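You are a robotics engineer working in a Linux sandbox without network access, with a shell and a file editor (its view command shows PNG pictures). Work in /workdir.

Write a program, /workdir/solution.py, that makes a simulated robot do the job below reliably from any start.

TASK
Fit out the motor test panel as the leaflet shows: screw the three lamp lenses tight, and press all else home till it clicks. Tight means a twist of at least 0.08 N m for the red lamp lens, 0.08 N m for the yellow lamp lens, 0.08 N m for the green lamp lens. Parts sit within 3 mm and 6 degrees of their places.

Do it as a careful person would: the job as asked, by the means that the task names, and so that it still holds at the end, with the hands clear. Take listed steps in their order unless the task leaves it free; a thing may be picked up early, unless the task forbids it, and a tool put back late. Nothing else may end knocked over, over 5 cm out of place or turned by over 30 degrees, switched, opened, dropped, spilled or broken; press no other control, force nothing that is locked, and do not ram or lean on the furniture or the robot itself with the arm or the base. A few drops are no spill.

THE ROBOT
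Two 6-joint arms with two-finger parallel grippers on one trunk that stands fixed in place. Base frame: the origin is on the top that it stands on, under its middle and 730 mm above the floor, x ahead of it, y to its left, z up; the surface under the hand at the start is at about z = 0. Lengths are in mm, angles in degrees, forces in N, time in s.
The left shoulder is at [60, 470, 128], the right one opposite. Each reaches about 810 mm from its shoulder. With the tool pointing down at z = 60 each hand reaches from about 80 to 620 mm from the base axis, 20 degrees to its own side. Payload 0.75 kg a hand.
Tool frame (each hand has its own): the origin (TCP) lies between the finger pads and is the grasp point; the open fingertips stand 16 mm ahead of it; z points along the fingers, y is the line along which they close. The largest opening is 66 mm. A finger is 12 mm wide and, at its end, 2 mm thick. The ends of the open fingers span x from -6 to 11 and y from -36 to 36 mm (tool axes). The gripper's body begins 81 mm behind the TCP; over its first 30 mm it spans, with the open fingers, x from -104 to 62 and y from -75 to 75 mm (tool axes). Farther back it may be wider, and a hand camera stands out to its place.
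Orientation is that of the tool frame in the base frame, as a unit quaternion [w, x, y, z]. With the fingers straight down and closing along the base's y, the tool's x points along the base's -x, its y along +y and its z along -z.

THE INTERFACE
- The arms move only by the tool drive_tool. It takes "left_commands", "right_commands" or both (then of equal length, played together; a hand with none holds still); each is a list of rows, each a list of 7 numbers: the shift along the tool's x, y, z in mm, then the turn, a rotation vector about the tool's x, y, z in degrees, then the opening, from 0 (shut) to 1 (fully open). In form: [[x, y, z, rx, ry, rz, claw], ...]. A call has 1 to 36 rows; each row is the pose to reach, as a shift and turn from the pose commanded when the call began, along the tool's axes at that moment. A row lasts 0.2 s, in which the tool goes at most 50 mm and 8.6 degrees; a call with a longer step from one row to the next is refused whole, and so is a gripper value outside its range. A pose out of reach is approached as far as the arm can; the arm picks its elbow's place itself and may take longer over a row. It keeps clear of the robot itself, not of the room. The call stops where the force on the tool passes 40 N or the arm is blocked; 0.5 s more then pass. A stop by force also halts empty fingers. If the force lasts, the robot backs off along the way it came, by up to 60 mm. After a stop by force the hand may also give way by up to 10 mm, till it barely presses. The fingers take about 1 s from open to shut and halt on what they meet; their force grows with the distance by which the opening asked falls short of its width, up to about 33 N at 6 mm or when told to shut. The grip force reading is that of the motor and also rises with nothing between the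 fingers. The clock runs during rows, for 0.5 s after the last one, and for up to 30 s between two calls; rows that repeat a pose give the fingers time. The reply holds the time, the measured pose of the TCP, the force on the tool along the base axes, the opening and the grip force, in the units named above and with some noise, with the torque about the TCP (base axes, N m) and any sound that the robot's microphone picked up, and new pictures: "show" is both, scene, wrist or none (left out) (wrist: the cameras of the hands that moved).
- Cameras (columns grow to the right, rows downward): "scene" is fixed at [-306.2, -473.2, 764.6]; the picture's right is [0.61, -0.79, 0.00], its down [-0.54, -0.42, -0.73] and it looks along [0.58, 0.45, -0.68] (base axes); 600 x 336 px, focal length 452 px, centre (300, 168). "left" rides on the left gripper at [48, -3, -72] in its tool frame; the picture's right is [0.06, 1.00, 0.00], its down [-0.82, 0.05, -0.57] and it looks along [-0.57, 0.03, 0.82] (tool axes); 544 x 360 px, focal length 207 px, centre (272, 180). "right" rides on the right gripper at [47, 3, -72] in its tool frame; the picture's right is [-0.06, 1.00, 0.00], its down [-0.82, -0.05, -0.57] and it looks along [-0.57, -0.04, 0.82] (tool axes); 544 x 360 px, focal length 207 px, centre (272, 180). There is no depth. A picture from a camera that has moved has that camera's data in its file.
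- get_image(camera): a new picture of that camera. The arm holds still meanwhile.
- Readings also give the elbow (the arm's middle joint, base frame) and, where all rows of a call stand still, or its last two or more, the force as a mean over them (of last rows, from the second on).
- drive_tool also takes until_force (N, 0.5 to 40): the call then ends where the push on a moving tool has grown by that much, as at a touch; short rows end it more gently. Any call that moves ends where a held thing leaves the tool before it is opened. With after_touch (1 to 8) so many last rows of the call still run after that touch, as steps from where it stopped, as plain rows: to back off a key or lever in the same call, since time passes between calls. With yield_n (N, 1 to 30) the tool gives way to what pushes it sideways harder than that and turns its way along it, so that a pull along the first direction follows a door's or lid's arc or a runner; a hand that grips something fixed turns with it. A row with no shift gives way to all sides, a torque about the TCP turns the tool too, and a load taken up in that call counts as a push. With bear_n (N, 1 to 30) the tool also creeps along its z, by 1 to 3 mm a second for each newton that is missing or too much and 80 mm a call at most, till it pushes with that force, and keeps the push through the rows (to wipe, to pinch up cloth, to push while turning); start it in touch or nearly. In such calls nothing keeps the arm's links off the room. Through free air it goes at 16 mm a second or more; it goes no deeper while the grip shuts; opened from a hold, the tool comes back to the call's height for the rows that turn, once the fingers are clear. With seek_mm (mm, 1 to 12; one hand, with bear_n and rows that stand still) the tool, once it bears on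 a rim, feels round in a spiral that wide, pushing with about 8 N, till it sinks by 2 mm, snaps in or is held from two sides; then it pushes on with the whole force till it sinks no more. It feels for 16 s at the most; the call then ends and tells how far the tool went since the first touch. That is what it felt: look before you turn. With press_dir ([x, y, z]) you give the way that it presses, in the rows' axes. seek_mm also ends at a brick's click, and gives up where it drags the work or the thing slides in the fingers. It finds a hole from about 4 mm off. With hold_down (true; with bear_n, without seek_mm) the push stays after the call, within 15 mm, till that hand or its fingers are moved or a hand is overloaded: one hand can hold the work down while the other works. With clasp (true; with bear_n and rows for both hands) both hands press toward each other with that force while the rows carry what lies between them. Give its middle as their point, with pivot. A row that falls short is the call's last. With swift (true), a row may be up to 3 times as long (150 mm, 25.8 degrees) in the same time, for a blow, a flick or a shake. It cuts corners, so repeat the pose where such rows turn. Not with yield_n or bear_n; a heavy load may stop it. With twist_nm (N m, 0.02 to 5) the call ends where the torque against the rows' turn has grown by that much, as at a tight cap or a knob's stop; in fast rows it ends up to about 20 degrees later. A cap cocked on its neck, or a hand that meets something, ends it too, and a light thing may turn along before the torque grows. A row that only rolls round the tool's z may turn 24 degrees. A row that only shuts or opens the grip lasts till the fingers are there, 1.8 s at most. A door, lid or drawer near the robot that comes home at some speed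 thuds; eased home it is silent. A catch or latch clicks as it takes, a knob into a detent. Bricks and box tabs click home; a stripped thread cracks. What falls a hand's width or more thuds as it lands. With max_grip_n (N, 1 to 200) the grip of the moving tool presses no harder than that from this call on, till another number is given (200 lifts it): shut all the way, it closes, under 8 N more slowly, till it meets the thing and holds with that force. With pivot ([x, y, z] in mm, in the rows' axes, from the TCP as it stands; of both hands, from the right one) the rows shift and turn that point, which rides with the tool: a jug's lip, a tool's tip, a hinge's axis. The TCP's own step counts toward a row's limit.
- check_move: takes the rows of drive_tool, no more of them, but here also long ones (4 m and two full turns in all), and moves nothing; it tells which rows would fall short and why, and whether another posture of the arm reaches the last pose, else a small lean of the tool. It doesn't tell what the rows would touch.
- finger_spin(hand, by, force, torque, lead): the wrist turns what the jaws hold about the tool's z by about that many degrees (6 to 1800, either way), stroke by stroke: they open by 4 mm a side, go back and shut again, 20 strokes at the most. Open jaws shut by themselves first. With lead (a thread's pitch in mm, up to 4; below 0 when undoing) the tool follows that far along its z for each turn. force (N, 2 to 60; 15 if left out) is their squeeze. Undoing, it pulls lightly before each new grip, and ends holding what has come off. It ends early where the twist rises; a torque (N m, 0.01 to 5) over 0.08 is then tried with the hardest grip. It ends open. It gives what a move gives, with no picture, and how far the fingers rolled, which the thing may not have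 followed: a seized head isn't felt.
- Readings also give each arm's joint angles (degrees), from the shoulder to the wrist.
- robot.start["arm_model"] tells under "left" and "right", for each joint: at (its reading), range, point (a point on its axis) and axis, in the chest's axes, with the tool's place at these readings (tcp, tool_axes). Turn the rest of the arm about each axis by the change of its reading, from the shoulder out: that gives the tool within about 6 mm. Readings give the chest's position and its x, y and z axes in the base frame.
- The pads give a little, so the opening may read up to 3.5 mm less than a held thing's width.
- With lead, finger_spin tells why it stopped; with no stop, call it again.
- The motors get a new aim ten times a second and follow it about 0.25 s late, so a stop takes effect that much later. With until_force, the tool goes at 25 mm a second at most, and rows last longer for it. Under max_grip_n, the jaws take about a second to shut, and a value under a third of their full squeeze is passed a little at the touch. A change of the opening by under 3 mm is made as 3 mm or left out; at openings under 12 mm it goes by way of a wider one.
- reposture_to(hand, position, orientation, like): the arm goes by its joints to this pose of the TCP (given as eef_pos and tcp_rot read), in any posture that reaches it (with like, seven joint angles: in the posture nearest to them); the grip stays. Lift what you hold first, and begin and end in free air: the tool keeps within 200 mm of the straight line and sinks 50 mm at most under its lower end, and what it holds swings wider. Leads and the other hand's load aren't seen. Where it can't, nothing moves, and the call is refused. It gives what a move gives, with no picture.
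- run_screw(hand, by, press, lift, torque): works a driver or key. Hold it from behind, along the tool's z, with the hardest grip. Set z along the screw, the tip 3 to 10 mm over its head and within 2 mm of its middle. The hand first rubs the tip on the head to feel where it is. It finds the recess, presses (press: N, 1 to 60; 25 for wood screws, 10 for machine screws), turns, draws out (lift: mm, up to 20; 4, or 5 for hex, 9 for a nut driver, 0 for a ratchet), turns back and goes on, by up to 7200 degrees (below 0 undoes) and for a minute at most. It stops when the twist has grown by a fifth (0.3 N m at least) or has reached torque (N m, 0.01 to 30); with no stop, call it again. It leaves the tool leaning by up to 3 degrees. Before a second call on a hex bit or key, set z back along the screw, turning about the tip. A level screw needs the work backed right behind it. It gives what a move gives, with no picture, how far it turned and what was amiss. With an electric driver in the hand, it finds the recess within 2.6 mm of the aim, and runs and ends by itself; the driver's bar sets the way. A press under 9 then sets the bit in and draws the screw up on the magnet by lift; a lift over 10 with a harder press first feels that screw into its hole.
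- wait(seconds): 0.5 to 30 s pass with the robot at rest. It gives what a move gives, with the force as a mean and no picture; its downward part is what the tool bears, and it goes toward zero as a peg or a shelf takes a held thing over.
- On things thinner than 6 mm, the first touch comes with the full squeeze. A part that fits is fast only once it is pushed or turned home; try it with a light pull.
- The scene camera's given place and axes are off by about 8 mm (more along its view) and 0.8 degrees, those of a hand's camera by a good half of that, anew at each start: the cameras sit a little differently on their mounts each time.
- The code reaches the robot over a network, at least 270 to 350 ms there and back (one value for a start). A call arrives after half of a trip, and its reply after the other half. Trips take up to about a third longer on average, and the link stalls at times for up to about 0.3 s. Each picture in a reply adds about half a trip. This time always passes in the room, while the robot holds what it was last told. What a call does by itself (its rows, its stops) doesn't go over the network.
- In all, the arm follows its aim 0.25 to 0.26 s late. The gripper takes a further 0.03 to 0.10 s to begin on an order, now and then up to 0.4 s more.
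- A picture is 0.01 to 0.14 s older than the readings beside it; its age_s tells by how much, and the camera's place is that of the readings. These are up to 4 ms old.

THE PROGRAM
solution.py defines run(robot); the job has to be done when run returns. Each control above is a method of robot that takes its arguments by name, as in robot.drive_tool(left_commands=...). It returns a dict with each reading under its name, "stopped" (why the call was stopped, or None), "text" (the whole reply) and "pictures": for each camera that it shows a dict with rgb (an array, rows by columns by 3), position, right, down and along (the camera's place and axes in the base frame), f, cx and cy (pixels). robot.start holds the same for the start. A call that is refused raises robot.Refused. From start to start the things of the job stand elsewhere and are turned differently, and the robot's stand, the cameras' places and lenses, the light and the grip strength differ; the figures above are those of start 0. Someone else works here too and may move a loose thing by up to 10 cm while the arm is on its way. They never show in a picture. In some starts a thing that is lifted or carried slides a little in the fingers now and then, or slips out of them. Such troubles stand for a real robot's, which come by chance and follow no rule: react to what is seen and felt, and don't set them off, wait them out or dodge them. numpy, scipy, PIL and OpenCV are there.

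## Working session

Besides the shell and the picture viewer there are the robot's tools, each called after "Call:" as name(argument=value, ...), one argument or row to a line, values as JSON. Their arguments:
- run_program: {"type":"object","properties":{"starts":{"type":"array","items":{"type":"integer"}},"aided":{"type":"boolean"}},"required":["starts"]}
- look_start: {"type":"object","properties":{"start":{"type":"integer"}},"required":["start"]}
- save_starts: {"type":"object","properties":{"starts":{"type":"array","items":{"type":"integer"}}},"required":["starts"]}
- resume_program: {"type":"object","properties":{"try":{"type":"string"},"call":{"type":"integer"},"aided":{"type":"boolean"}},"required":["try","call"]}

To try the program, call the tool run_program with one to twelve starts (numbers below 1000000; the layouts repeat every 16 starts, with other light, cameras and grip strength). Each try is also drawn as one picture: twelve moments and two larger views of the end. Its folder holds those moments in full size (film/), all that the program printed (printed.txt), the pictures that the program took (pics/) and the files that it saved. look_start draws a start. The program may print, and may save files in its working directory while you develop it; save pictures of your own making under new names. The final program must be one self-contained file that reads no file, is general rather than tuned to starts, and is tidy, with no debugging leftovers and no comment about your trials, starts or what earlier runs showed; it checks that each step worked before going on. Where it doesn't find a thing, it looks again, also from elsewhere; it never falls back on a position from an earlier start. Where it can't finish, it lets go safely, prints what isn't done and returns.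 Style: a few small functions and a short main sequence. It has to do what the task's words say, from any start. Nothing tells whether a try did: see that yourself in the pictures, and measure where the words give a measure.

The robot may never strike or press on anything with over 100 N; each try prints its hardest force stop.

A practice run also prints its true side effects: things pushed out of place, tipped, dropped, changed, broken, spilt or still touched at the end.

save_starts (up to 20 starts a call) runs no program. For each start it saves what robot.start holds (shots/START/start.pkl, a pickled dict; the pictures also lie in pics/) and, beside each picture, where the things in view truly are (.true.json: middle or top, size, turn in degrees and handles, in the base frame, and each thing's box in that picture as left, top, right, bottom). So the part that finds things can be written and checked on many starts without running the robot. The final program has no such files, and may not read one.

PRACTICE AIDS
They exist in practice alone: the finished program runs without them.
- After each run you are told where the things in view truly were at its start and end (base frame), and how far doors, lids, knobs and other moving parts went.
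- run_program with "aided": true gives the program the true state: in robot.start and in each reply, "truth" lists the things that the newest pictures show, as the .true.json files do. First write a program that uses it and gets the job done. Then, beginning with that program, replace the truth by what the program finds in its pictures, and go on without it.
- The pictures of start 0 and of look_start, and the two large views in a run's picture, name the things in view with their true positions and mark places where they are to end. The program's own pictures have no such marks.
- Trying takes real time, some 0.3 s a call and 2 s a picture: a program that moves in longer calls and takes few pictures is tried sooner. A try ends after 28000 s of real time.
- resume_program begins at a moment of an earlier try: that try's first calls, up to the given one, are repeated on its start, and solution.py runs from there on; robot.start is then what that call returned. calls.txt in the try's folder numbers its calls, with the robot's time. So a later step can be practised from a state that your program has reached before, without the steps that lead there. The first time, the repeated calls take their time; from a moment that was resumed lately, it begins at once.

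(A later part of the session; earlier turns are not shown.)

```bash
cd /workdir; ls; ls runs | tail -20; wc -l src/*.py; cat build.sh
```

```text
_all.py
base.py
build.sh
cache
calfits.pkl
calfits2.pkl
dev.py
dry
dry.py
dry2.py
dry_16.txt
dry_2.txt
dry_3.txt
dry_7.txt
fake.py
layouts
ld.py
mont.py
mounts.pkl
old
panelP.pkl
panelP2.pkl
partfits.pkl
pics
runs
shots
solution.py
src
start0
stiff.pkl
t1.py
t2.py
t3.py
t4.py
t5.py
t6.py
t7.py
t8.py
tab.py
top.txt
v
x1.py
x2.py
005_start6
005_start7
005_start8
005_start9
006_start1
006_start16
006_start2
006_start3
006_start7
007_start1
007_start16
007_start2
007_start3
007_start7
008_start1
008_start16
008_start2
008_start3
008_start5
008_start7
   75 src/a_geom.py
   61 src/b_kin.py
   75 src/c_shape.py
  144 src/d_parts.py
  161 src/e_fit.py
  159 src/f_hand.py
   64 src/g_find.py
   89 src/h_world.py
  113 src/i_space.py
  105 src/j_plan.py
  104 src/k_look.py
   63 src/l_handle.py
  105 src/y_rec.py
 1318 total
#!/bin/bash
# build.sh x1.py : experiment build; build.sh : final build
cd /workdir
if [ -n "$1" ]; then cat src/[a-w]_*.py src/y_rec.py "$@" > solution.py; else cat src/[a-w]_*.py | grep -v '^ *note(' > solution.py; fi
python3 -c "import ast;ast.parse(open('solution.py').read())" && wc -l solution.py
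```

```bash
cd /workdir; cat x2.py
```

```text
ENTRY = {BLACK_CAPACITOR: 8.7, WHITE_CAPACITOR: 8.7, RELAY: 9, TIMER: 9, LINK: 9, COVER: 5.5, FUSE: 8}
TOPS = {BLACK_CAPACITOR: (60, 14, 0), WHITE_CAPACITOR: (52, 12, 0), RELAY: (44.3, 20, 0), TIMER: (44.3, 20, 0), LINK: (19.3, 16, 90), COVER: (43.2, 20, 0), FUSE: (6.7, 16, 90)}


def state(tag, hand, tool):
    note(tag, pose_gap(tool, hand.T), hand.force, np.array(hand.reply[hand.name + '_torque']), hand.gap)


def result(bench, hand, part, seat):
    views = look_at(bench, hand, part.middle)
    found = fit_part(part.kind, part.T, views, bench.things(part))
    off = inv(bench.panel.T @ seat) @ found.T
    note('result', found.match, seat[:3, :3] @ off[:3, 3], angle(off[:3, 2] * np.sign(off[2, 2]), Z), views=views, things=[Thing(part.shape, found.T)])
    return found


def press_top(bench, part, hand, seat):
    height, gap, yaw = TOPS[part.kind]
    top = (bench.panel.T @ seat)[:3, 3] + height * Z
    tools = [pointing_down((0, 0, 0), yaw + k + rotvec(bench.panel.T)[2]) for k in (0, 180)]
    tools = [shifted(T, top - apply(T, (3.5, 0, 16))) for T in tools]
    tool = max(tools, key=lambda T: joint_room(hand.joints(T)) - abs(hand.joints(T)[5]) / 100)
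    travel(bench, hand, shifted(tool, 40 * Z), gap)
    hand.line(shifted(tool, 12 * Z))
    hand.settle(shifted(tool, 12 * Z), 1)
    hand.line(shifted(tool, 1 * Z), 20)
    hand.heard = ''
    for force in (5, 10, 15, 20, 25, 30, 34):
        stopped = hand.push(tool, force, top)
        state('top %d' % force, hand, tool)
        if stopped or hand.heard:
            break
    hand.push(tool, 0)
    hand.line(shifted(tool, 50 * Z))


def screw(bench, part, hand, tool, goal, width, destroy):
    axis = pose(p=goal[:3, 3])
    hand.push(tool, 4, goal[:3, 3])
    state('on', hand, tool)
    turned = 0
    for stroke in range(3):
        hand.push(tool, 0)
        hand.set_gap(width + 10)
        z = hand.T[2, 3]
        turns = [k for k in range(-360, 361, 5)]
        upright = pointing_down((0, 0, 0), 0)
        upright = shifted(upright, goal[:3, 3] + (z - goal[2, 3]) * Z - apply(upright, (3.5, 0, 0)))
        def at(spin, dz=0):
            q = hand.joints(upright)
            return shifted(axis @ pose(rot(-(spin - q[5]) * (-hand.side) * Z)) @ inv(axis) @ upright, dz * Z)
        sign = -hand.side
        first = -160 * sign
        hand.drive([hand.joints(at(s)) for s in np.linspace(hand.q[5], first, 8)[1:]])
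        hand.settle(at(first), 1)
        hand.claw = 0
        hand.read(hand.robot.drive_tool(**{hand.name + '_commands': [[0] * 7] * 2}, max_grip_n=200 if destroy else 12))
        state('grip', hand, at(first))
        for spin in np.arange(first + 20 * sign, 161 * sign, 20 * sign):
            T = at(spin, -4)
            q = hand.joints(T)
            stopped = hand.send([np.r_[q[:5], q[5] - 10 * sign] - sag_and_friction(q)[0]] + [q - sag_and_friction(q)[0]] * 3)
            turned += 20
            note('turn', turned, hand.T[2, 3] - tool[2, 3], (q - hand.q)[5] * sign, hand.reply[hand.name + '_torque'][2], hand.force[2], hand.gap)
            if stopped:
                break
            if (q - hand.q)[5] * sign > 1.2:
                destroy = destroy and destroy - 1
                if not destroy:
                    hand.send([hand.q - sag_and_friction(q)[0]] * 2)
                    hand.read(hand.robot.drive_tool(**{hand.name + '_commands': [[0] * 6 + [.6]] * 2}, max_grip_n=200))
                    return
    hand.send([hand.q - sag_and_friction(q)[0]] * 2)
    hand.read(hand.robot.drive_tool(**{hand.name + '_commands': [[0] * 6 + [.6]] * 2}, max_grip_n=200))


def seat_experiment(bench, part, hand, tool, width, gap, seat, first):
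    kind = part.kind
    travel(bench, hand, shifted(tool, HOVER * Z), show='wrist')
    view = hand.look()
    goal = tool @ hand.load.T
    hand.load.T = look_in_hand(hand, width, [first, view]).T
    view.in_hand.append(Thing(part.shape, hand.T @ hand.load.T))
    note('sight', sight_panel(bench, view))
    tool = goal @ inv(hand.load.T)
    entry = ENTRY.get(kind, 6.8)
    above = shifted(tool, (entry + 4) * Z)
    hand.line(above)
    hand.settle(above, 0.7)
    state('above', hand, tool)
    hand.heard = ''
    hand.line(shifted(tool, (entry - 4) * Z), 15)
    state('down', hand, tool)
    if kind in LENSES:
        screw(bench, part, hand, tool, goal, width, 6 if kind is LENSES[2] else 0)
    else:
        for circle in (0, 1.5, 3):
            hand.push(tool, 5, goal[:3, 3], circle)
            state('feel %.1f' % circle, hand, tool)
            if hand.T[2, 3] - tool[2, 3] < entry - 2.5:
                break
        for force in (10, 14, 18, 22, 26, 30)[:2 if kind is FUSE else 6]:
            if hand.heard:
                break
            stopped = hand.push(tool, force, goal[:3, 3])
            state('push %d' % force, hand, tool)
            if stopped:
                break
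        look_in_hand(hand, width, [hand.look()])
        hand.push(tool, 0)
        state('relax', hand, tool)
    snapped = hand.heard
    hand.set_gap(gap)
    hand.line(shifted(hand.T, 60 * Z))
    hand.load, part.T, part.state = None, goal, 'seated'
    result(bench, hand, part, seat)
    if not snapped and kind not in LENSES:
        press_top(bench, part, hand, seat)
        result(bench, hand, part, seat)


def do_part(bench, part, seat):
    for _ in range(4):
        if part.state != 'loose':
            return note('not loose', part.kind.name)
        try:
            views = locate(bench, part)
            plan = Plan(bench, part, seat)
            cost, hand, tool, width, gap = plan.take(part.T)
            note('take', cost, hand.name, tool[:3, 3], angle(tool[:3, 2], -Z), gap)
            if np.isinf(cost):
                return
            first = pick(bench, part, views, hand, tool, width, gap)
            cost, home, tool, gap = plan.put(hand, width)
            note('put', cost, home, tool[:3, 3], angle(tool[:3, 2], -Z), gap)
            if home:
                return seat_experiment(bench, part, hand, tool, width, gap, seat, first)
            put_down(bench, part, hand, tool, gap)
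        except Trouble as trouble:
            note('TROUBLE', trouble)
            if any(h.load for h in bench.hands):
                raise


def probe(robot):
    rng, out = np.random.default_rng(0), []
    hands = [Hand(robot, name) for name in SIDE]
    for hand in hands:
        hand.drive([hand.joints(pointing_down((330, hand.side * 400, 270)))])
    for hand in hands:
        for k in range(330):
            while True:
                if k % 3:
                    r, a = rng.uniform(120, 290), rng.uniform(-100, 70) * hand.side
                    p = shoulder(hand.side) * (1, 1, 0) + rot(a * Z) @ X * r
                else:
                    p = rot(rng.uniform(-30, 90) * hand.side * Z) @ X * rng.uniform(100, 260)
                T = pointing_down(p + rng.uniform(15, 130) * Z, rng.uniform(0, 360), rng.choice([0, 0, 20, -20, 45, -45]))
                q = inverse(hand.side, T)
                if joint_room(q) > 0:
                    break
            q0 = inverse(hand.side, hand.aim)
            rows = [[*unstep(inv(hand.aim) @ forward(hand.side, q0 + w * (q - q0))).tolist(), 1.0] for w in (.25, .5, .75, 1)]
            r = robot.check_move(**{hand.name + '_commands': rows})
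            out.append((hand.side, q, r['text']))
    pickle.dump(out, open('probe.pkl', 'wb'))


def cached(robot, path):
    bench = load_state(Recorder(robot), path)
    for hand in bench.hands:
        hand.read(robot.start)
        hand.reply, hand.aim, hand.claw = {}, None, 1.0
    return bench


def run(robot):
    if START == 5:
        return probe(robot)
    bench = cached(robot, '/workdir/runs/007_start%d/state_30.pkl' % START)
    todo = {16: [0, 1, 4], 1: [2, 3], 2: [6, 7], 3: [9, 10], 7: [12, 13]}[START]
    seats = [seat for kind in LEAFLET_ORDER for seat in kind.seats]
    for k in todo:
        do_part(bench, bench.parts[k], seats[k])
```

```bash
cd /workdir; cat runs/008_start16/notes.txt | cut -c1-260
```

```text
5 10s locate black capacitor 0.57 313 [397.96 302.81 26.87 109.12 21.45 -107.21] [-0.48 0.14 -0.11]
5 10s take 1.18 left [366.47 285.21 29.85] 44.20 51.80
6 14s last look 0.77 258 [-0.11 -0.07 0.43]
8 18s at grip [-0.04 -0.03 -0.21 0.13 0.04 -0.03] [0.1 -0.7 -2. ]
9 19s shut 34.40 35.80 28.80 [-0.12 -0.08 -0.01 -0.01 0.07 0. ] [-1.1 3. 0. ]
10 22s in hand 0.83 173 [0.3 -0.05 0.16 0.47 -0.6 -0.54]
10 22s put 0.56 True [353.25 155.3 69.25] 46.61 51.80
12 28s in hand 0.80 346 [0.04 0.14 -0.26 0.47 -0.4 -0.98]
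12 28s sight False
14 32s above [0.27 0.27 11.94 0.13 0.04 -0. ] [-2.5 6.5 -3.1] [-0.27 -0.09 -0.19] 34.40
15 35s down [-0.26 -0.08 7.13 -0.18 -0.13 0.03] [-3.4 8.5 -0.3] [-0.15 -0.05 -0.08] 34.40
16 36s feel 0.0 [-0.19 0.01 6.78 -0.2 -0.1 0.09] [-3.7 6.1 6.2] [0.26 0. 0.11] 34.40
17 42s feel 1.5 [-0.34 -0.27 4.27 0.06 0.08 -0.37] [0.3 -4.6 9.4] [0.33 0.15 0.23] 34.40
18 43s push 10 [-0.19 -0.16 3.61 -0.02 -0.02 -0.29] [-2.9 1.8 15.7] [0.5 -0.02 0.19] 34.40
19 45s > drive_tool heard: snap
19 45s push 14 [0.03 -0.21 -0.12 -0.01 0.27 -0.26] [-5.6 7.2 18.3] [0.16 0.06 -0.04] 34.40
20 45s in hand 0.70 181 [0.26 0.02 0.08 0.13 -0.72 -0.39]
21 48s relax [0.04 -0.21 -0.03 -0.01 0.26 -0.26] [-2.1 3.4 -1.8] [-0.13 -0.17 -0.14] 34.40
25 57s result 0.75 [-0.29 0.63 -0.1 ] 1.46
27 63s locate white capacitor 0.89 260 [214.13 382.85 24.45 7.53 90.3 -2.83] [-0.03 -0.44 -0.42]
27 63s take 1.72 left [254.47 378.2 28.62] 45.60 46.20
28 67s last look 0.90 125 [-0.36 0.32 0.35]
30 71s at grip [-0.23 0.22 0.39 0.06 0.4 0.05] [-1. 0.6 -1.6]
31 72s shut 28.30 30.20 28.70 [0.17 -0.17 0.08 -0.04 -0.03 0.02] [-3.4 1. -0.5]
32 75s in hand 0.72 111 [-0.09 0.03 -0.14 0.05 0.05 0.1 ]
32 75s put 0.58 True [349.86 97.72 73.52] 43.63 46.20
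34 81s in hand 0.63 222 [0.04 0.03 -0.07 0.18 -0.22 0.18]
34 81s sight True
36 85s above [-0.49 0.41 12.08 -0.03 0.12 0.05] [-2. 4.5 -2.3] [-0.23 0.01 -0.24] 28.30
37 88s down [-0.42 0.58 3.73 -0.01 0.2 0.2 ] [0.9 -2.1 -2. ] [0.08 0.03 0.15] 28.30
38 89s feel 0.0 [-0.2 0.83 2.63 -0.19 0.1 0.38] [1.7 -3.2 5.4] [0.11 -0.08 0.27] 28.30
39 91s push 10 [-0.36 0.75 0.9 -0.16 0.2 0.11] [-0.6 -0.1 8.5] [0.05 -0.23 -0.07] 28.30
40 93s > drive_tool heard: snap
40 93s push 14 [-0.34 0.24 0.04 -0.03 0.07 -0.35] [2.8 -7.1 15.5] [0.25 -0.06 0.34] 28.30
41 93s in hand 0.48 121 [0.85 -0.15 -1.86 -0.52 -3.12 0.23]
42 95s relax [-0.38 0.32 0.07 -0.1 0.11 -0.17] [-0.6 7.4 -6.9] [-0.31 -0.04 -0.41] 28.30
46 107s result 0.74 [-0.17 -0.09 -0. ] 0.45
48 113s locate fuse 0.80 269 [345.57 237.68 16.88 -125.17 10.46 125.45] [-0.48 -0.01 -0.69]
48 113s take 0.22 left [349.04 237.28 28.88] 0.04 29.50
49 116s last look 0.76 141 [0.04 -0.05 0.12]
51 120s at grip [0.2 -0.17 -0.46 0.09 0.17 -0.06] [0.3 0.2 -1.1]
52 121s shut 12.80 13.50 29.70 [0.33 -0. -0. -0. -0.11 -0.04] [3.3 -2.4 0.1]
53 123s in hand 0.71 84 [0.2 -0.17 -0.25 0.08 0.62 0.56]
53 123s put 0.22 True [278.12 90.71 58.3 ] 3.00 29.50
55 131s in hand 0.47 168 [0.04 0.01 -0.1 -0.04 0.13 0.08]
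55 131s sight True
56 134s above [0.31 -0.27 12.38 0.01 0.04 -0.25] [-1.9 2.2 -2.4] [-0.05 -0.15 -0.03] 12.80
57 136s down [0.44 0.23 6.92 -0.11 -0.26 -0.13] [-2.8 5.1 -1.9] [-0.31 -0.08 0. ] 12.80
58 137s feel 0.0 [0.42 0.24 6.82 -0.1 -0.25 -0.23] [-2.3 4.5 2.9] [-0.4 -0.25 -0.06] 12.80
59 142s feel 1.5 [0.33 0.24 6.2 -0.18 0.02 -0.27] [2.1 -6.5 8.7] [0.34 0.07 -0.07] 12.80
60 148s > drive_tool heard: snap
60 148s feel 3.0 [-0.09 0.4 2.37 0.23 0.15 -0.31] [5.7 -10.7 9.4] [0.29 0.12 -0.01] 12.80
61 148s in hand 0.60 92 [2.16 0. -2.31 -0.44 -7.12 0.51]
62 150s relax [-0.13 0.36 2.35 0.18 0.08 -0.15] [-1.1 0.5 -3.1] [-0.18 0.05 -0.06] 12.80
66 159s result 0.67 [-0.56 -0.42 1.59] 0.25
```

```bash
cd /workdir; for s in 1 2 3; do echo == $s; cat runs/008_start$s/notes.txt | cut -c1-200; done
```

```text
== 1
3 7s locate orange relay 0.69 262 [331.54 -433.3 18.21 -62.87 77.86 -78.22] [-0.45 0.31 -0.09]
3 7s take 1.80 right [371.13 -441.79 22.23] 44.68 50.00
4 12s last look 0.70 110 [0.43 0.1 0.35]
6 16s at grip [-0.24 0.38 1.52 0.07 0.09 0.19] [-6.2 0.3 -0.3]
7 18s shut 33.10 34 32.90 [0.33 0. 0.1 -0. -0.04 0. ] [-4.3 0. -0.2]
8 20s in hand 0.67 108 [-0.46 0.28 0.91 0.53 0.96 -0.27]
8 20s put 0.59 True [352.73 -46.38 84.33] 44.93 50.00
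12 32s in hand 0.56 248 [0.1 -0.22 1.15 0.08 -2.69 0.17]
12 32s sight True
16 39s above [-0.51 -0.37 12.82 -0.19 0.05 0.03] [0.8 1.8 -2.1] [0.06 -0.27 -0.27] 33.10
17 42s down [0.59 -0.81 7.25 -0.02 0.11 -0.21] [-6.2 -4.7 0.8] [0.01 0.05 -0.14] 33.10
18 44s feel 0.0 [0.39 -0.87 6.93 0.11 0.12 -0.12] [3.1 1.9 8.7] [-0.16 0.2 0.23] 33.10
19 49s feel 1.5 [0.45 -1.13 5.49 0.01 0.16 -0.15] [-3.7 0.8 2.2] [0.44 -0.39 -0.39] 33.10
20 50s push 10 [0.26 -1.26 5. 0.1 0.14 -0.17] [8.7 7.9 12.4] [0.02 -0.02 0.16] 33.10
21 52s push 14 [0.23 -1.11 4.35 0.06 0.01 -0.27] [7.7 7.8 13.8] [0.27 0.02 0.18] 33.10
22 54s push 18 [-0.01 -1.65 2.61 -0.09 0.07 -0.15] [7.6 9.3 14.6] [0.42 -0.28 -0.15] 33.10
23 56s > drive_tool heard: snap
23 56s push 22 [0.08 -1.84 0.52 0.03 0.11 -0.07] [12.6 11.8 24.1] [-0.18 -0.22 0.18] 33.10
24 56s in hand 0.65 123 [-0.26 0.31 -0.37 -0.37 -1.12 -1.21]
25 58s relax [-0.01 -1.63 0.81 -0.23 -0.01 -0.16] [-3. -4.8 -0.8] [0.01 0.15 0.06] 33.10
29 69s result 0.65 [1.14 0.87 0.51] 2.37
31 75s locate blue timer 0.79 307 [293.12 -247.61 26.72 -79.65 -51.8 51.12] [0.2 0.37 0.95]
31 75s take 1.16 right [268. -236.47 26.7 ] 45.79 50.00
32 80s last look 0.00 132 [0. 0. -0.]
34 84s at grip [0.79 -0.42 0.17 0.03 -0.13 -0.15] [0. 0.8 0.8]
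35 86s shut 0.00 34 26.00 [0.15 -0.45 -0.27 -0.02 0.12 -0.1 ] [-1.1 -2.9 -0.9]
37 90s TROUBLE the grip on the blue timer missed
39 97s locate blue timer 0.00 178 [291.98 -223.21 22.9 46.72 -80.93 46.72] [6.91 -0.33 -3.56]
39 97s TROUBLE the blue timer is not where it was
39 97s not loose blue timer
== 2
5 10s locate fuse 0.77 272 [391.89 304.16 16.37 -76.41 65.96 79.86] [-0.26 -0.06 0.3 ]
5 10s take 0.25 left [392.58 300.73 28.37] 0.02 29.50
6 15s last look 0.78 137 [0.39 -0.21 -0.7 ]
8 19s at grip [-1.53 0.8 -0.46 0.13 0.1 -0.09] [0.5 0.7 -0.2]
10 22s shut 12.90 13.50 33.40 [0.01 -0.01 0.2 0.02 0.07 0.01] [-5.2 1.7 0.7]
11 24s in hand 0.68 85 [0.36 -0.05 -0.79 -0.08 -1.01 -0.05]
11 24s put 0.21 True [278.17 162.8 58.99] 3.51 29.50
12 29s in hand 0.45 176 [1.5 0.01 -0.31 -0.08 -3.04 -0.11]
12 29s sight True
18 39s above [0.15 0.02 12.49 -0.08 0.11 0.04] [2.1 -1.8 -1.6] [0.06 0. -0.02] 12.90
19 42s down [-0.02 0.38 7.6 -0.52 -0.21 0.03] [-4.9 5.3 -2.1] [-0.07 -0.13 -0.06] 12.90
20 43s feel 0.0 [-0.08 0.34 7.42 -0.49 -0.19 0.02] [0. -2.2 7.2] [0.12 0.1 0. ] 12.90
21 48s feel 1.5 [-0.09 0.28 6. 0.21 0.11 0.03] [3.4 -4.6 8.5] [0.24 0.13 0.01] 12.90
22 53s feel 3.0 [0.19 0.09 3.93 0.31 0.16 0.04] [2.8 -4.9 12.5] [0.27 0.28 0.03] 12.90
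23 55s > drive_tool heard: snap
23 55s push 10 [0.09 0.26 3.09 0.15 0.06 0.04] [4.7 -6.3 11.3] [0.16 0.14 0. ] 12.90
24 55s in hand 0.76 85 [-0.93 -0.11 1.21 -0.76 3.03 0.29]
25 57s relax [0.12 0.13 3.13 0.1 0.03 0.03] [-2.3 3.4 1.8] [0.05 0.05 -0.04] 12.90
29 66s result 0.68 [-0.59 -0.48 0.98] 0.65
31 72s locate fuse cover 0.74 444 [328.3 427.8 9.49 1.18 -0.02 -161.51] [-0.07 0.05 0.32]
31 72s take 0.06 left [328.74 424.38 56.5 ] 0.82 29.00
32 76s last look 0.79 267 [0.12 -0.23 -0.2 ]
34 80s at grip [0.28 -0.71 -1.22 0.08 0.17 -0.16] [7.6 -2.1 0.1]
35 82s shut 12.90 13 33.00 [-0.1 0.14 -0.22 0. -0.05 -0.02] [8.9 -2.6 1.3]
36 84s in hand 0.71 120 [0.37 -0.2 0.11 -0.24 -0.32 0.07]
36 84s put 0.02 True [281.19 121.87 78.9 ] 1.73 29.00
37 87s in hand 0.48 238 [0.01 -0.01 0.05 -0.01 0.02 -0.03]
37 87s sight True
39 91s above [0.61 0.06 9.82 0.12 -0. 0.03] [-0.1 -2.2 0.4] [0.23 0.16 -0.04] 12.90
40 93s down [-0.19 0.37 0.93 0.09 0.11 -0.07] [2.6 -2. 0.1] [0.19 0.16 0.02] 12.90
41 95s feel 0.0 [-0.5 0.44 -0.05 0.06 0.11 -0.09] [1.1 -1. 6.9] [0.08 0.16 0.01] 12.90
42 97s > drive_tool heard: snap
42 97s push 10 [-0.27 -0.07 -0.75 -0.08 -0.08 -0.17] [2.6 -0.9 7.9] [0.19 0.35 0.01] 12.90
43 97s in hand 0.33 119 [-0.71 -0.35 -2.01 -0.64 8.79 -0.44]
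44 99s relax [-0.04 -0.08 -0.91 -0.09 -0.07 -0.14] [1.4 -0.9 -3.4] [0.02 0.28 -0.02] 12.90
48 108s result 0.33 [1.18 -0.35 -0.3 ] 2.45
== 3
3 6s locate link plug 0.86 166 [468.58 -431.12 7.42 13.07 -121.67 -121.3 ] [0.35 -0.19 -1.27]
3 6s take 2.20 right [465.28 -415.74 19.56] 40.25 47.50
4 11s last look 0.93 84 [-0.87 0.17 0.03]
6 15s at grip [0.5 -0.34 0.39 -0.03 -0.18 -0.1 ] [0.9 -0.7 -2.3]
7 17s shut 30.80 31.50 33.30 [-0.41 0.19 -0.21 0.09 0.04 -0.07] [1.3 1.7 0.1]
8 19s in hand 0.92 53 [0.11 -0.1 0.38 0.22 0.37 0.07]
8 19s put 0.62 True [324.3 -79.67 59.59] 47.33 47.50
11 29s in hand 0.93 106 [0.04 -0.05 -0.03 -0.28 0.05 -0.15]
11 29s sight True
17 39s above [0.46 0.31 13.98 -0.03 -0.16 0.21] [1.9 1.9 -1.3] [0.01 -0.09 -0.15] 30.80
18 41s down [-0.13 0.43 6.08 0.11 -0.12 0. ] [-1.5 -0.7 0.2] [-0.08 -0.08 -0.01] 30.80
19 43s feel 0.0 [-0.58 0.4 5.1 -0.16 0. -0.02] [-0.2 2.5 3.6] [0.35 0.21 0.14] 30.80
20 45s push 10 [-0.5 0.01 2.26 -0.32 -0.02 -0.27] [2.1 4.8 5.3] [0.51 0.07 0.14] 30.80
21 46s push 14 [-0.57 0.17 1.9 0.09 -0.16 -0.46] [2.2 1.3 14.8] [0.28 0.3 0.34] 30.80
22 48s > drive_tool heard: snap
22 48s push 18 [-0.48 0.07 0.95 -0.04 -0.32 -0.43] [2.4 6.5 14.1] [0.58 0.41 0.27] 30.80
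23 48s in hand 0.92 50 [0.46 -0.07 0.08 -0.54 -0.21 -0.23]
24 50s relax [-0.26 -0.1 1.26 -0.14 -0.33 -0.11] [-0.8 0.8 -2.1] [-0.15 -0.22 -0.26] 30.80
28 62s result 0.96 [-0.08 -0.1 0.67] 0.71
30 66s locate link plug 0.85 168 [268.14 -310.29 16.21 43.66 98.79 102.61] [-0.69 0.27 0.97]
30 66s take 1.94 right [282.76 -296.47 25.32] 33.68 47.50
31 70s last look 0.87 79 [-0.08 0.27 0.09]
33 74s at grip [0.4 0.21 -0.11 -0.17 0.14 0.07] [1.4 3.6 1.3]
34 76s shut 31.00 31.50 33.20 [1. -0.4 -0.27 0.14 -0.06 0.03] [0. -1. 0.3]
35 78s in hand 0.88 72 [-0.4 0.12 -0.36 0.26 0.5 -0.21]
35 78s put 0.92 True [324.86 -110.57 64.05] 55.46 47.50
36 83s in hand 0.77 144 [-0.06 0.02 -0.07 0.07 0.41 0.14]
36 83s sight True
38 87s above [0.45 0.16 11.86 -0.24 0.06 -0.07] [0.3 1. -3.2] [-0.12 -0.19 -0.28] 31.00
39 89s down [-0.13 -0.01 8.32 0.36 -0.09 -0.01] [-3.4 -5.2 3.4] [0.03 0.12 0.05] 31.00
40 91s feel 0.0 [0.04 -0.3 7.79 -0.12 0.19 -0.3 ] [-3.5 -5.4 8.8] [0.4 0.19 0.24] 31.00
41 96s feel 1.5 [-0.22 -0.83 1.86 -0.66 0.46 -0.23] [0.1 2.8 1.5] [0.02 -0.09 -0.12] 31.00
42 98s push 10 [0.03 -0.43 1.57 -0.27 -0.06 -0.42] [0.8 -1.1 14. ] [0.3 0.3 0.31] 31.00
43 100s > drive_tool heard: snap
43 100s push 14 [-0.32 -0.74 0.56 -0.41 -0.32 -0.71] [0.5 -3.3 18.9] [0.52 0.51 0.47] 31.00
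44 100s in hand 0.66 68 [1.85 -0.01 -0.7 0.34 -9.78 -0.52]
45 102s relax [-0.1 -1.1 0.66 -0.23 -0.07 -0.47] [-4.6 0.4 -2.2] [-0.37 -0.34 -0.6 ] 30.80
49 113s result 0.94 [-0.59 0.34 0.39] 0.71
```

```bash
cd /workdir; for s in 7; do echo == $s; cat runs/008_start$s/notes.txt | cut -c1-200; done
```

```text
== 7
5 10s locate yellow lamp lens 0.93 106 [321.07 -322.44 11.13 -2.51 -0.42 -0.77] [0.14 -0.06 1.88]
5 10s take 0.11 right [323.07 -319.42 32.03] 2.55 43.00
6 13s last look 0.86 47 [-0.05 -0.08 -0.35]
8 17s at grip [0.54 0.16 -0.23 -0.2 -0.03 -0.23] [-5.9 -3. -1.5]
9 19s shut 25.80 27 33.10 [0.43 0.38 0.58 -0. -0.06 -0.03] [-4.7 -2.9 0.4]
10 21s in hand 0.88 45 [1.15 -0.22 -1.47 -0.83 -4.43 -0.18]
10 21s put 0.01 True [255.81 -0.74 56.74] 6.13 43.00
11 25s in hand 0.87 98 [0.53 -0.13 -0.68 -0.53 -1.22 0.02]
11 25s sight True
13 28s above [0.46 -0.14 10.86 -0.05 -0.01 0.01] [-0.9 -1.1 -2.3] [0.18 -0.03 0.01] 25.80
14 30s down [-0.5 -0.33 6.54 0.14 -0.02 0.09] [-5.9 -13.3 -5.3] [0.3 -0.16 -0.01] 25.80
15 32s on [-0.25 -0.11 6.56 0.16 -0.14 0.16] [3.6 7.9 7.3] [-0.24 0.14 -0.03] 25.80
21 46s grip [-0.46 0.03 0.78 -0.14 -0.11 0.14] [-4.1 -7.3 0. ] [0.21 -0.21 -0.02] 25.50
22 48s turn 20 6.91 0.11 0.00 1.10 25.50
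23 50s turn 40 8.03 0.28 0.06 0.80 25.50
24 52s turn 60 9.77 -0.06 0.00 1.40 25.50
25 54s turn 80 11.58 0.13 0.00 0.80 25.50
26 56s turn 100 11.83 -0.01 0.00 1.20 25.50
27 58s turn 120 11.69 0.10 0.02 -1.60 25.50
28 60s turn 140 11.93 0.40 0.04 0.80 25.50
29 62s turn 160 11.99 0.04 0.06 1.60 25.50
30 64s turn 180 12.10 0.11 0.02 0.20 25.50
31 66s turn 200 10.32 0.10 0.02 3.20 25.50
32 68s turn 220 8.29 0.31 0.04 2.80 25.50
33 70s turn 240 6.95 0.26 0.10 2.90 25.50
34 72s turn 260 6.34 0.07 0.06 6.50 25.50
35 74s turn 280 6.14 0.60 0.11 7.40 25.20
36 76s turn 300 5.88 0.39 0.13 6.20 25.20
37 78s turn 320 5.83 0.19 0.10 3.90 25.20
52 140s grip [-0.61 0.08 0.02 -0.03 -0.16 0.25] [-1. -2.5 -0.5] [0.15 0.01 -0.01] 26.10
53 142s turn 340 13.84 0.21 0.06 5.00 26.10
54 144s turn 360 13.89 0.39 0.07 0.60 25.80
55 146s turn 380 13.98 0.13 -0.03 0.30 25.80
56 148s turn 400 14.03 0.23 0.03 0.30 25.80
57 150s turn 420 14.07 0.38 0.06 0.00 25.80
58 152s turn 440 14.16 0.29 0.07 0.40 25.80
59 154s turn 460 14.13 0.28 0.07 0.20 25.80
60 156s turn 480 14.03 0.25 0.05 0.10 25.80
61 158s turn 500 13.89 0.32 0.07 4.30 25.80
62 161s turn 520 13.48 0.47 0.03 1.40 25.80
63 163s turn 540 13.18 0.41 0.06 0.80 25.80
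64 165s turn 560 12.60 0.14 0.07 5.40 25.80
65 167s turn 580 12.61 0.55 0.08 4.70 25.80
66 169s turn 600 12.69 0.49 0.07 7.80 25.80
67 171s turn 620 12.34 0.29 0.10 2.60 25.80
68 173s turn 640 12.13 0.10 0.10 2.90 25.80
83 234s grip [-1.12 -0.12 -0.49 -0.02 0. -0.1 ] [0.5 3. -0.6] [-0.02 0.08 -0.02] 26.10
84 236s turn 660 14.79 0.09 0.04 0.40 26.10
85 239s turn 680 15.06 -0.03 -0.01 -0.60 25.80
86 241s turn 700 15.30 0.14 -0.03 -0.70 25.80
87 243s turn 720 15.53 0.24 0.04 -0.30 25.80
88 245s turn 740 15.70 0.19 0.06 0.20 25.80
89 247s turn 760 15.90 0.39 0.02 -0.30 25.80
90 249s turn 780 15.75 0.26 0.03 0.90 25.80
91 251s turn 800 16.03 0.25 0.00 0.30 25.80
92 253s turn 820 15.89 0.40 0.06 3.30 25.80
93 255s turn 840 15.87 0.21 0.08 1.90 25.80
94 257s turn 860 15.60 0.49 0.10 6.60 25.80
95 259s turn 880 15.26 0.25 0.09 5.90 25.80
96 261s turn 900 15.07 0.17 0.05 6.70 25.80
97 264s turn 920 14.98 0.30 0.08 5.60 25.80
98 266s turn 940 14.78 0.30 0.09 6.50 25.80
99 268s turn 960 14.84 0.21 0.05 1.10 25.80
105 279s result 0.95 [-0.83 -0.25 3.74] 2.37
107 284s locate green lamp lens 0.86 105 [298.21 -250.46 10.98 -0.36 -1.94 0.79] [-0.02 -0.03 1.66]
107 284s take 0.11 right [300.07 -248.79 32.05] 1.97 43.00
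108 287s last look 0.94 35 [0.25 0.31 -0.53]
110 291s at grip [0.37 -1.47 -0.01 -0.06 -0.06 0.03] [-4.5 -5.1 -2.2]
114 297s shut 25.80 27 33.30 [0.42 -0.37 0.04 -0.11 -0.11 0.12] [0.3 0. 0.1]
115 300s in hand 0.91 45 [1.44 0.03 -1.32 0.03 -3.03 -0.38]
115 300s put 0.00 True [255.99 -76.8 57.03] 3.22 43.00
116 302s in hand 0.87 96 [0.81 -0.04 -0.86 0.21 -2.47 0.2 ]
116 302s sight True
118 306s above [-0.24 -0.48 11.53 0.01 0.01 -0.08] [-2.3 -4. -2. ] [0.24 -0.1 -0.02] 25.80
119 309s down [-1.33 -1.11 7.06 -0.14 0.11 0.01] [0.8 1.7 6.6] [-0.36 0.11 -0.04] 25.50
120 310s on [-1.35 -1.13 7.01 -0.09 0.08 0.01] [2.6 2.9 10. ] [-0.35 0.05 0.06] 25.50
126 324s grip [-0.41 -0.29 -0.03 -0.01 0.09 0.11] [2.3 4.9 0.6] [-0.11 0.17 0.02] 25.50
127 326s turn 20 7.26 0.09 0.04 2.80 25.50
128 328s turn 40 7.32 0.18 0.04 0.60 25.50
129 330s turn 60 7.34 0.44 0.06 2.40 25.50
130 332s turn 80 6.91 0.54 0.01 -0.50 25.50
131 334s turn 100 7.18 0.28 0.01 1.90 25.50
132 336s turn 120 7.08 0.09 -0.01 -0.60 25.50
133 338s turn 140 7.18 0.35 0.04 -0.30 25.50
134 340s turn 160 7.06 0.50 0.03 0.40 25.50
135 342s turn 180 7.11 0.33 0.01 0.40 25.50
136 344s turn 200 6.78 -0.00 0.04 -0.30 25.50
137 346s turn 220 6.67 0.48 0.11 4.90 25.50
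138 348s turn 240 6.61 0.62 0.14 7.90 25.20
139 350s turn 260 6.46 0.04 0.05 5.90 25.20
140 352s turn 280 6.23 0.19 0.05 7.40 25.20
141 354s turn 300 6.12 0.39 0.12 6.80 25.20
142 356s turn 320 6.05 0.35 0.13 7.80 25.20
157 417s grip [0.13 0.36 0.26 0.28 0.16 0.28] [2.2 3.1 -0.3] [-0.03 -0.05 0.01] 25.80
158 419s turn 340 7.18 0.30 0.04 3.70 25.80
159 421s turn 360 7.13 0.68 0.07 1.30 25.80
160 423s turn 380 7.23 0.24 0.02 0.00 25.80
161 425s turn 400 6.98 0.64 0.07 -0.30 25.80
162 427s turn 420 6.89 0.38 0.01 0.00 25.80
163 429s turn 440 7.00 0.37 0.04 -0.80 25.80
164 431s turn 460 6.50 0.44 0.06 0.60 25.80
165 433s turn 480 6.27 0.49 0.00 -0.20 25.80
166 435s turn 500 6.41 0.12 0.05 -0.50 25.80
167 437s turn 520 6.29 0.18 0.04 0.00 25.80
168 439s turn 540 6.13 0.59 0.08 3.90 25.80
169 441s turn 560 5.87 0.73 0.12 7.20 25.80
170 443s turn 580 5.84 0.34 0.03 1.90 25.80
171 445s turn 600 5.61 -0.02 0.04 7.30 25.80
172 447s turn 620 5.66 0.30 0.03 2.80 25.80
173 449s turn 640 5.46 0.23 0.00 1.20 25.80
187 508s grip [-1.14 -0.53 -0.88 -0.03 0.01 -0.05] [1.9 5.2 0.2] [-0.23 0.17 -0.02] 25.50
188 510s turn 660 6.24 0.58 0.08 0.00 25.50
189 512s turn 680 6.09 0.29 0.08 -0.60 25.50
190 514s turn 700 5.88 0.64 0.08 0.10 25.50
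191 516s turn 720 6.05 0.43 0.08 0.30 25.20
192 518s turn 740 6.01 0.37 0.07 0.20 25.20
193 520s turn 760 5.78 0.38 0.04 0.50 25.20
194 522s turn 780 5.83 0.54 0.08 -0.20 25.20
195 524s turn 800 5.83 0.48 0.01 0.00 25.20
196 526s turn 820 5.85 0.13 0.02 -0.80 25.20
197 528s turn 840 5.71 0.20 0.07 0.10 25.20
198 531s turn 860 5.46 0.49 0.10 2.80 25.20
199 533s turn 880 5.33 0.54 0.12 5.60 25.20
200 535s turn 900 5.16 0.44 0.13 5.40 25.20
201 537s turn 920 5.01 0.38 0.10 3.40 25.20
202 539s turn 940 5.06 0.31 0.08 4.70 25.20
203 541s turn 960 4.82 0.32 0.07 4.80 25.20
209 551s result 0.90 [-0.58 0.44 3.47] 0.93
```

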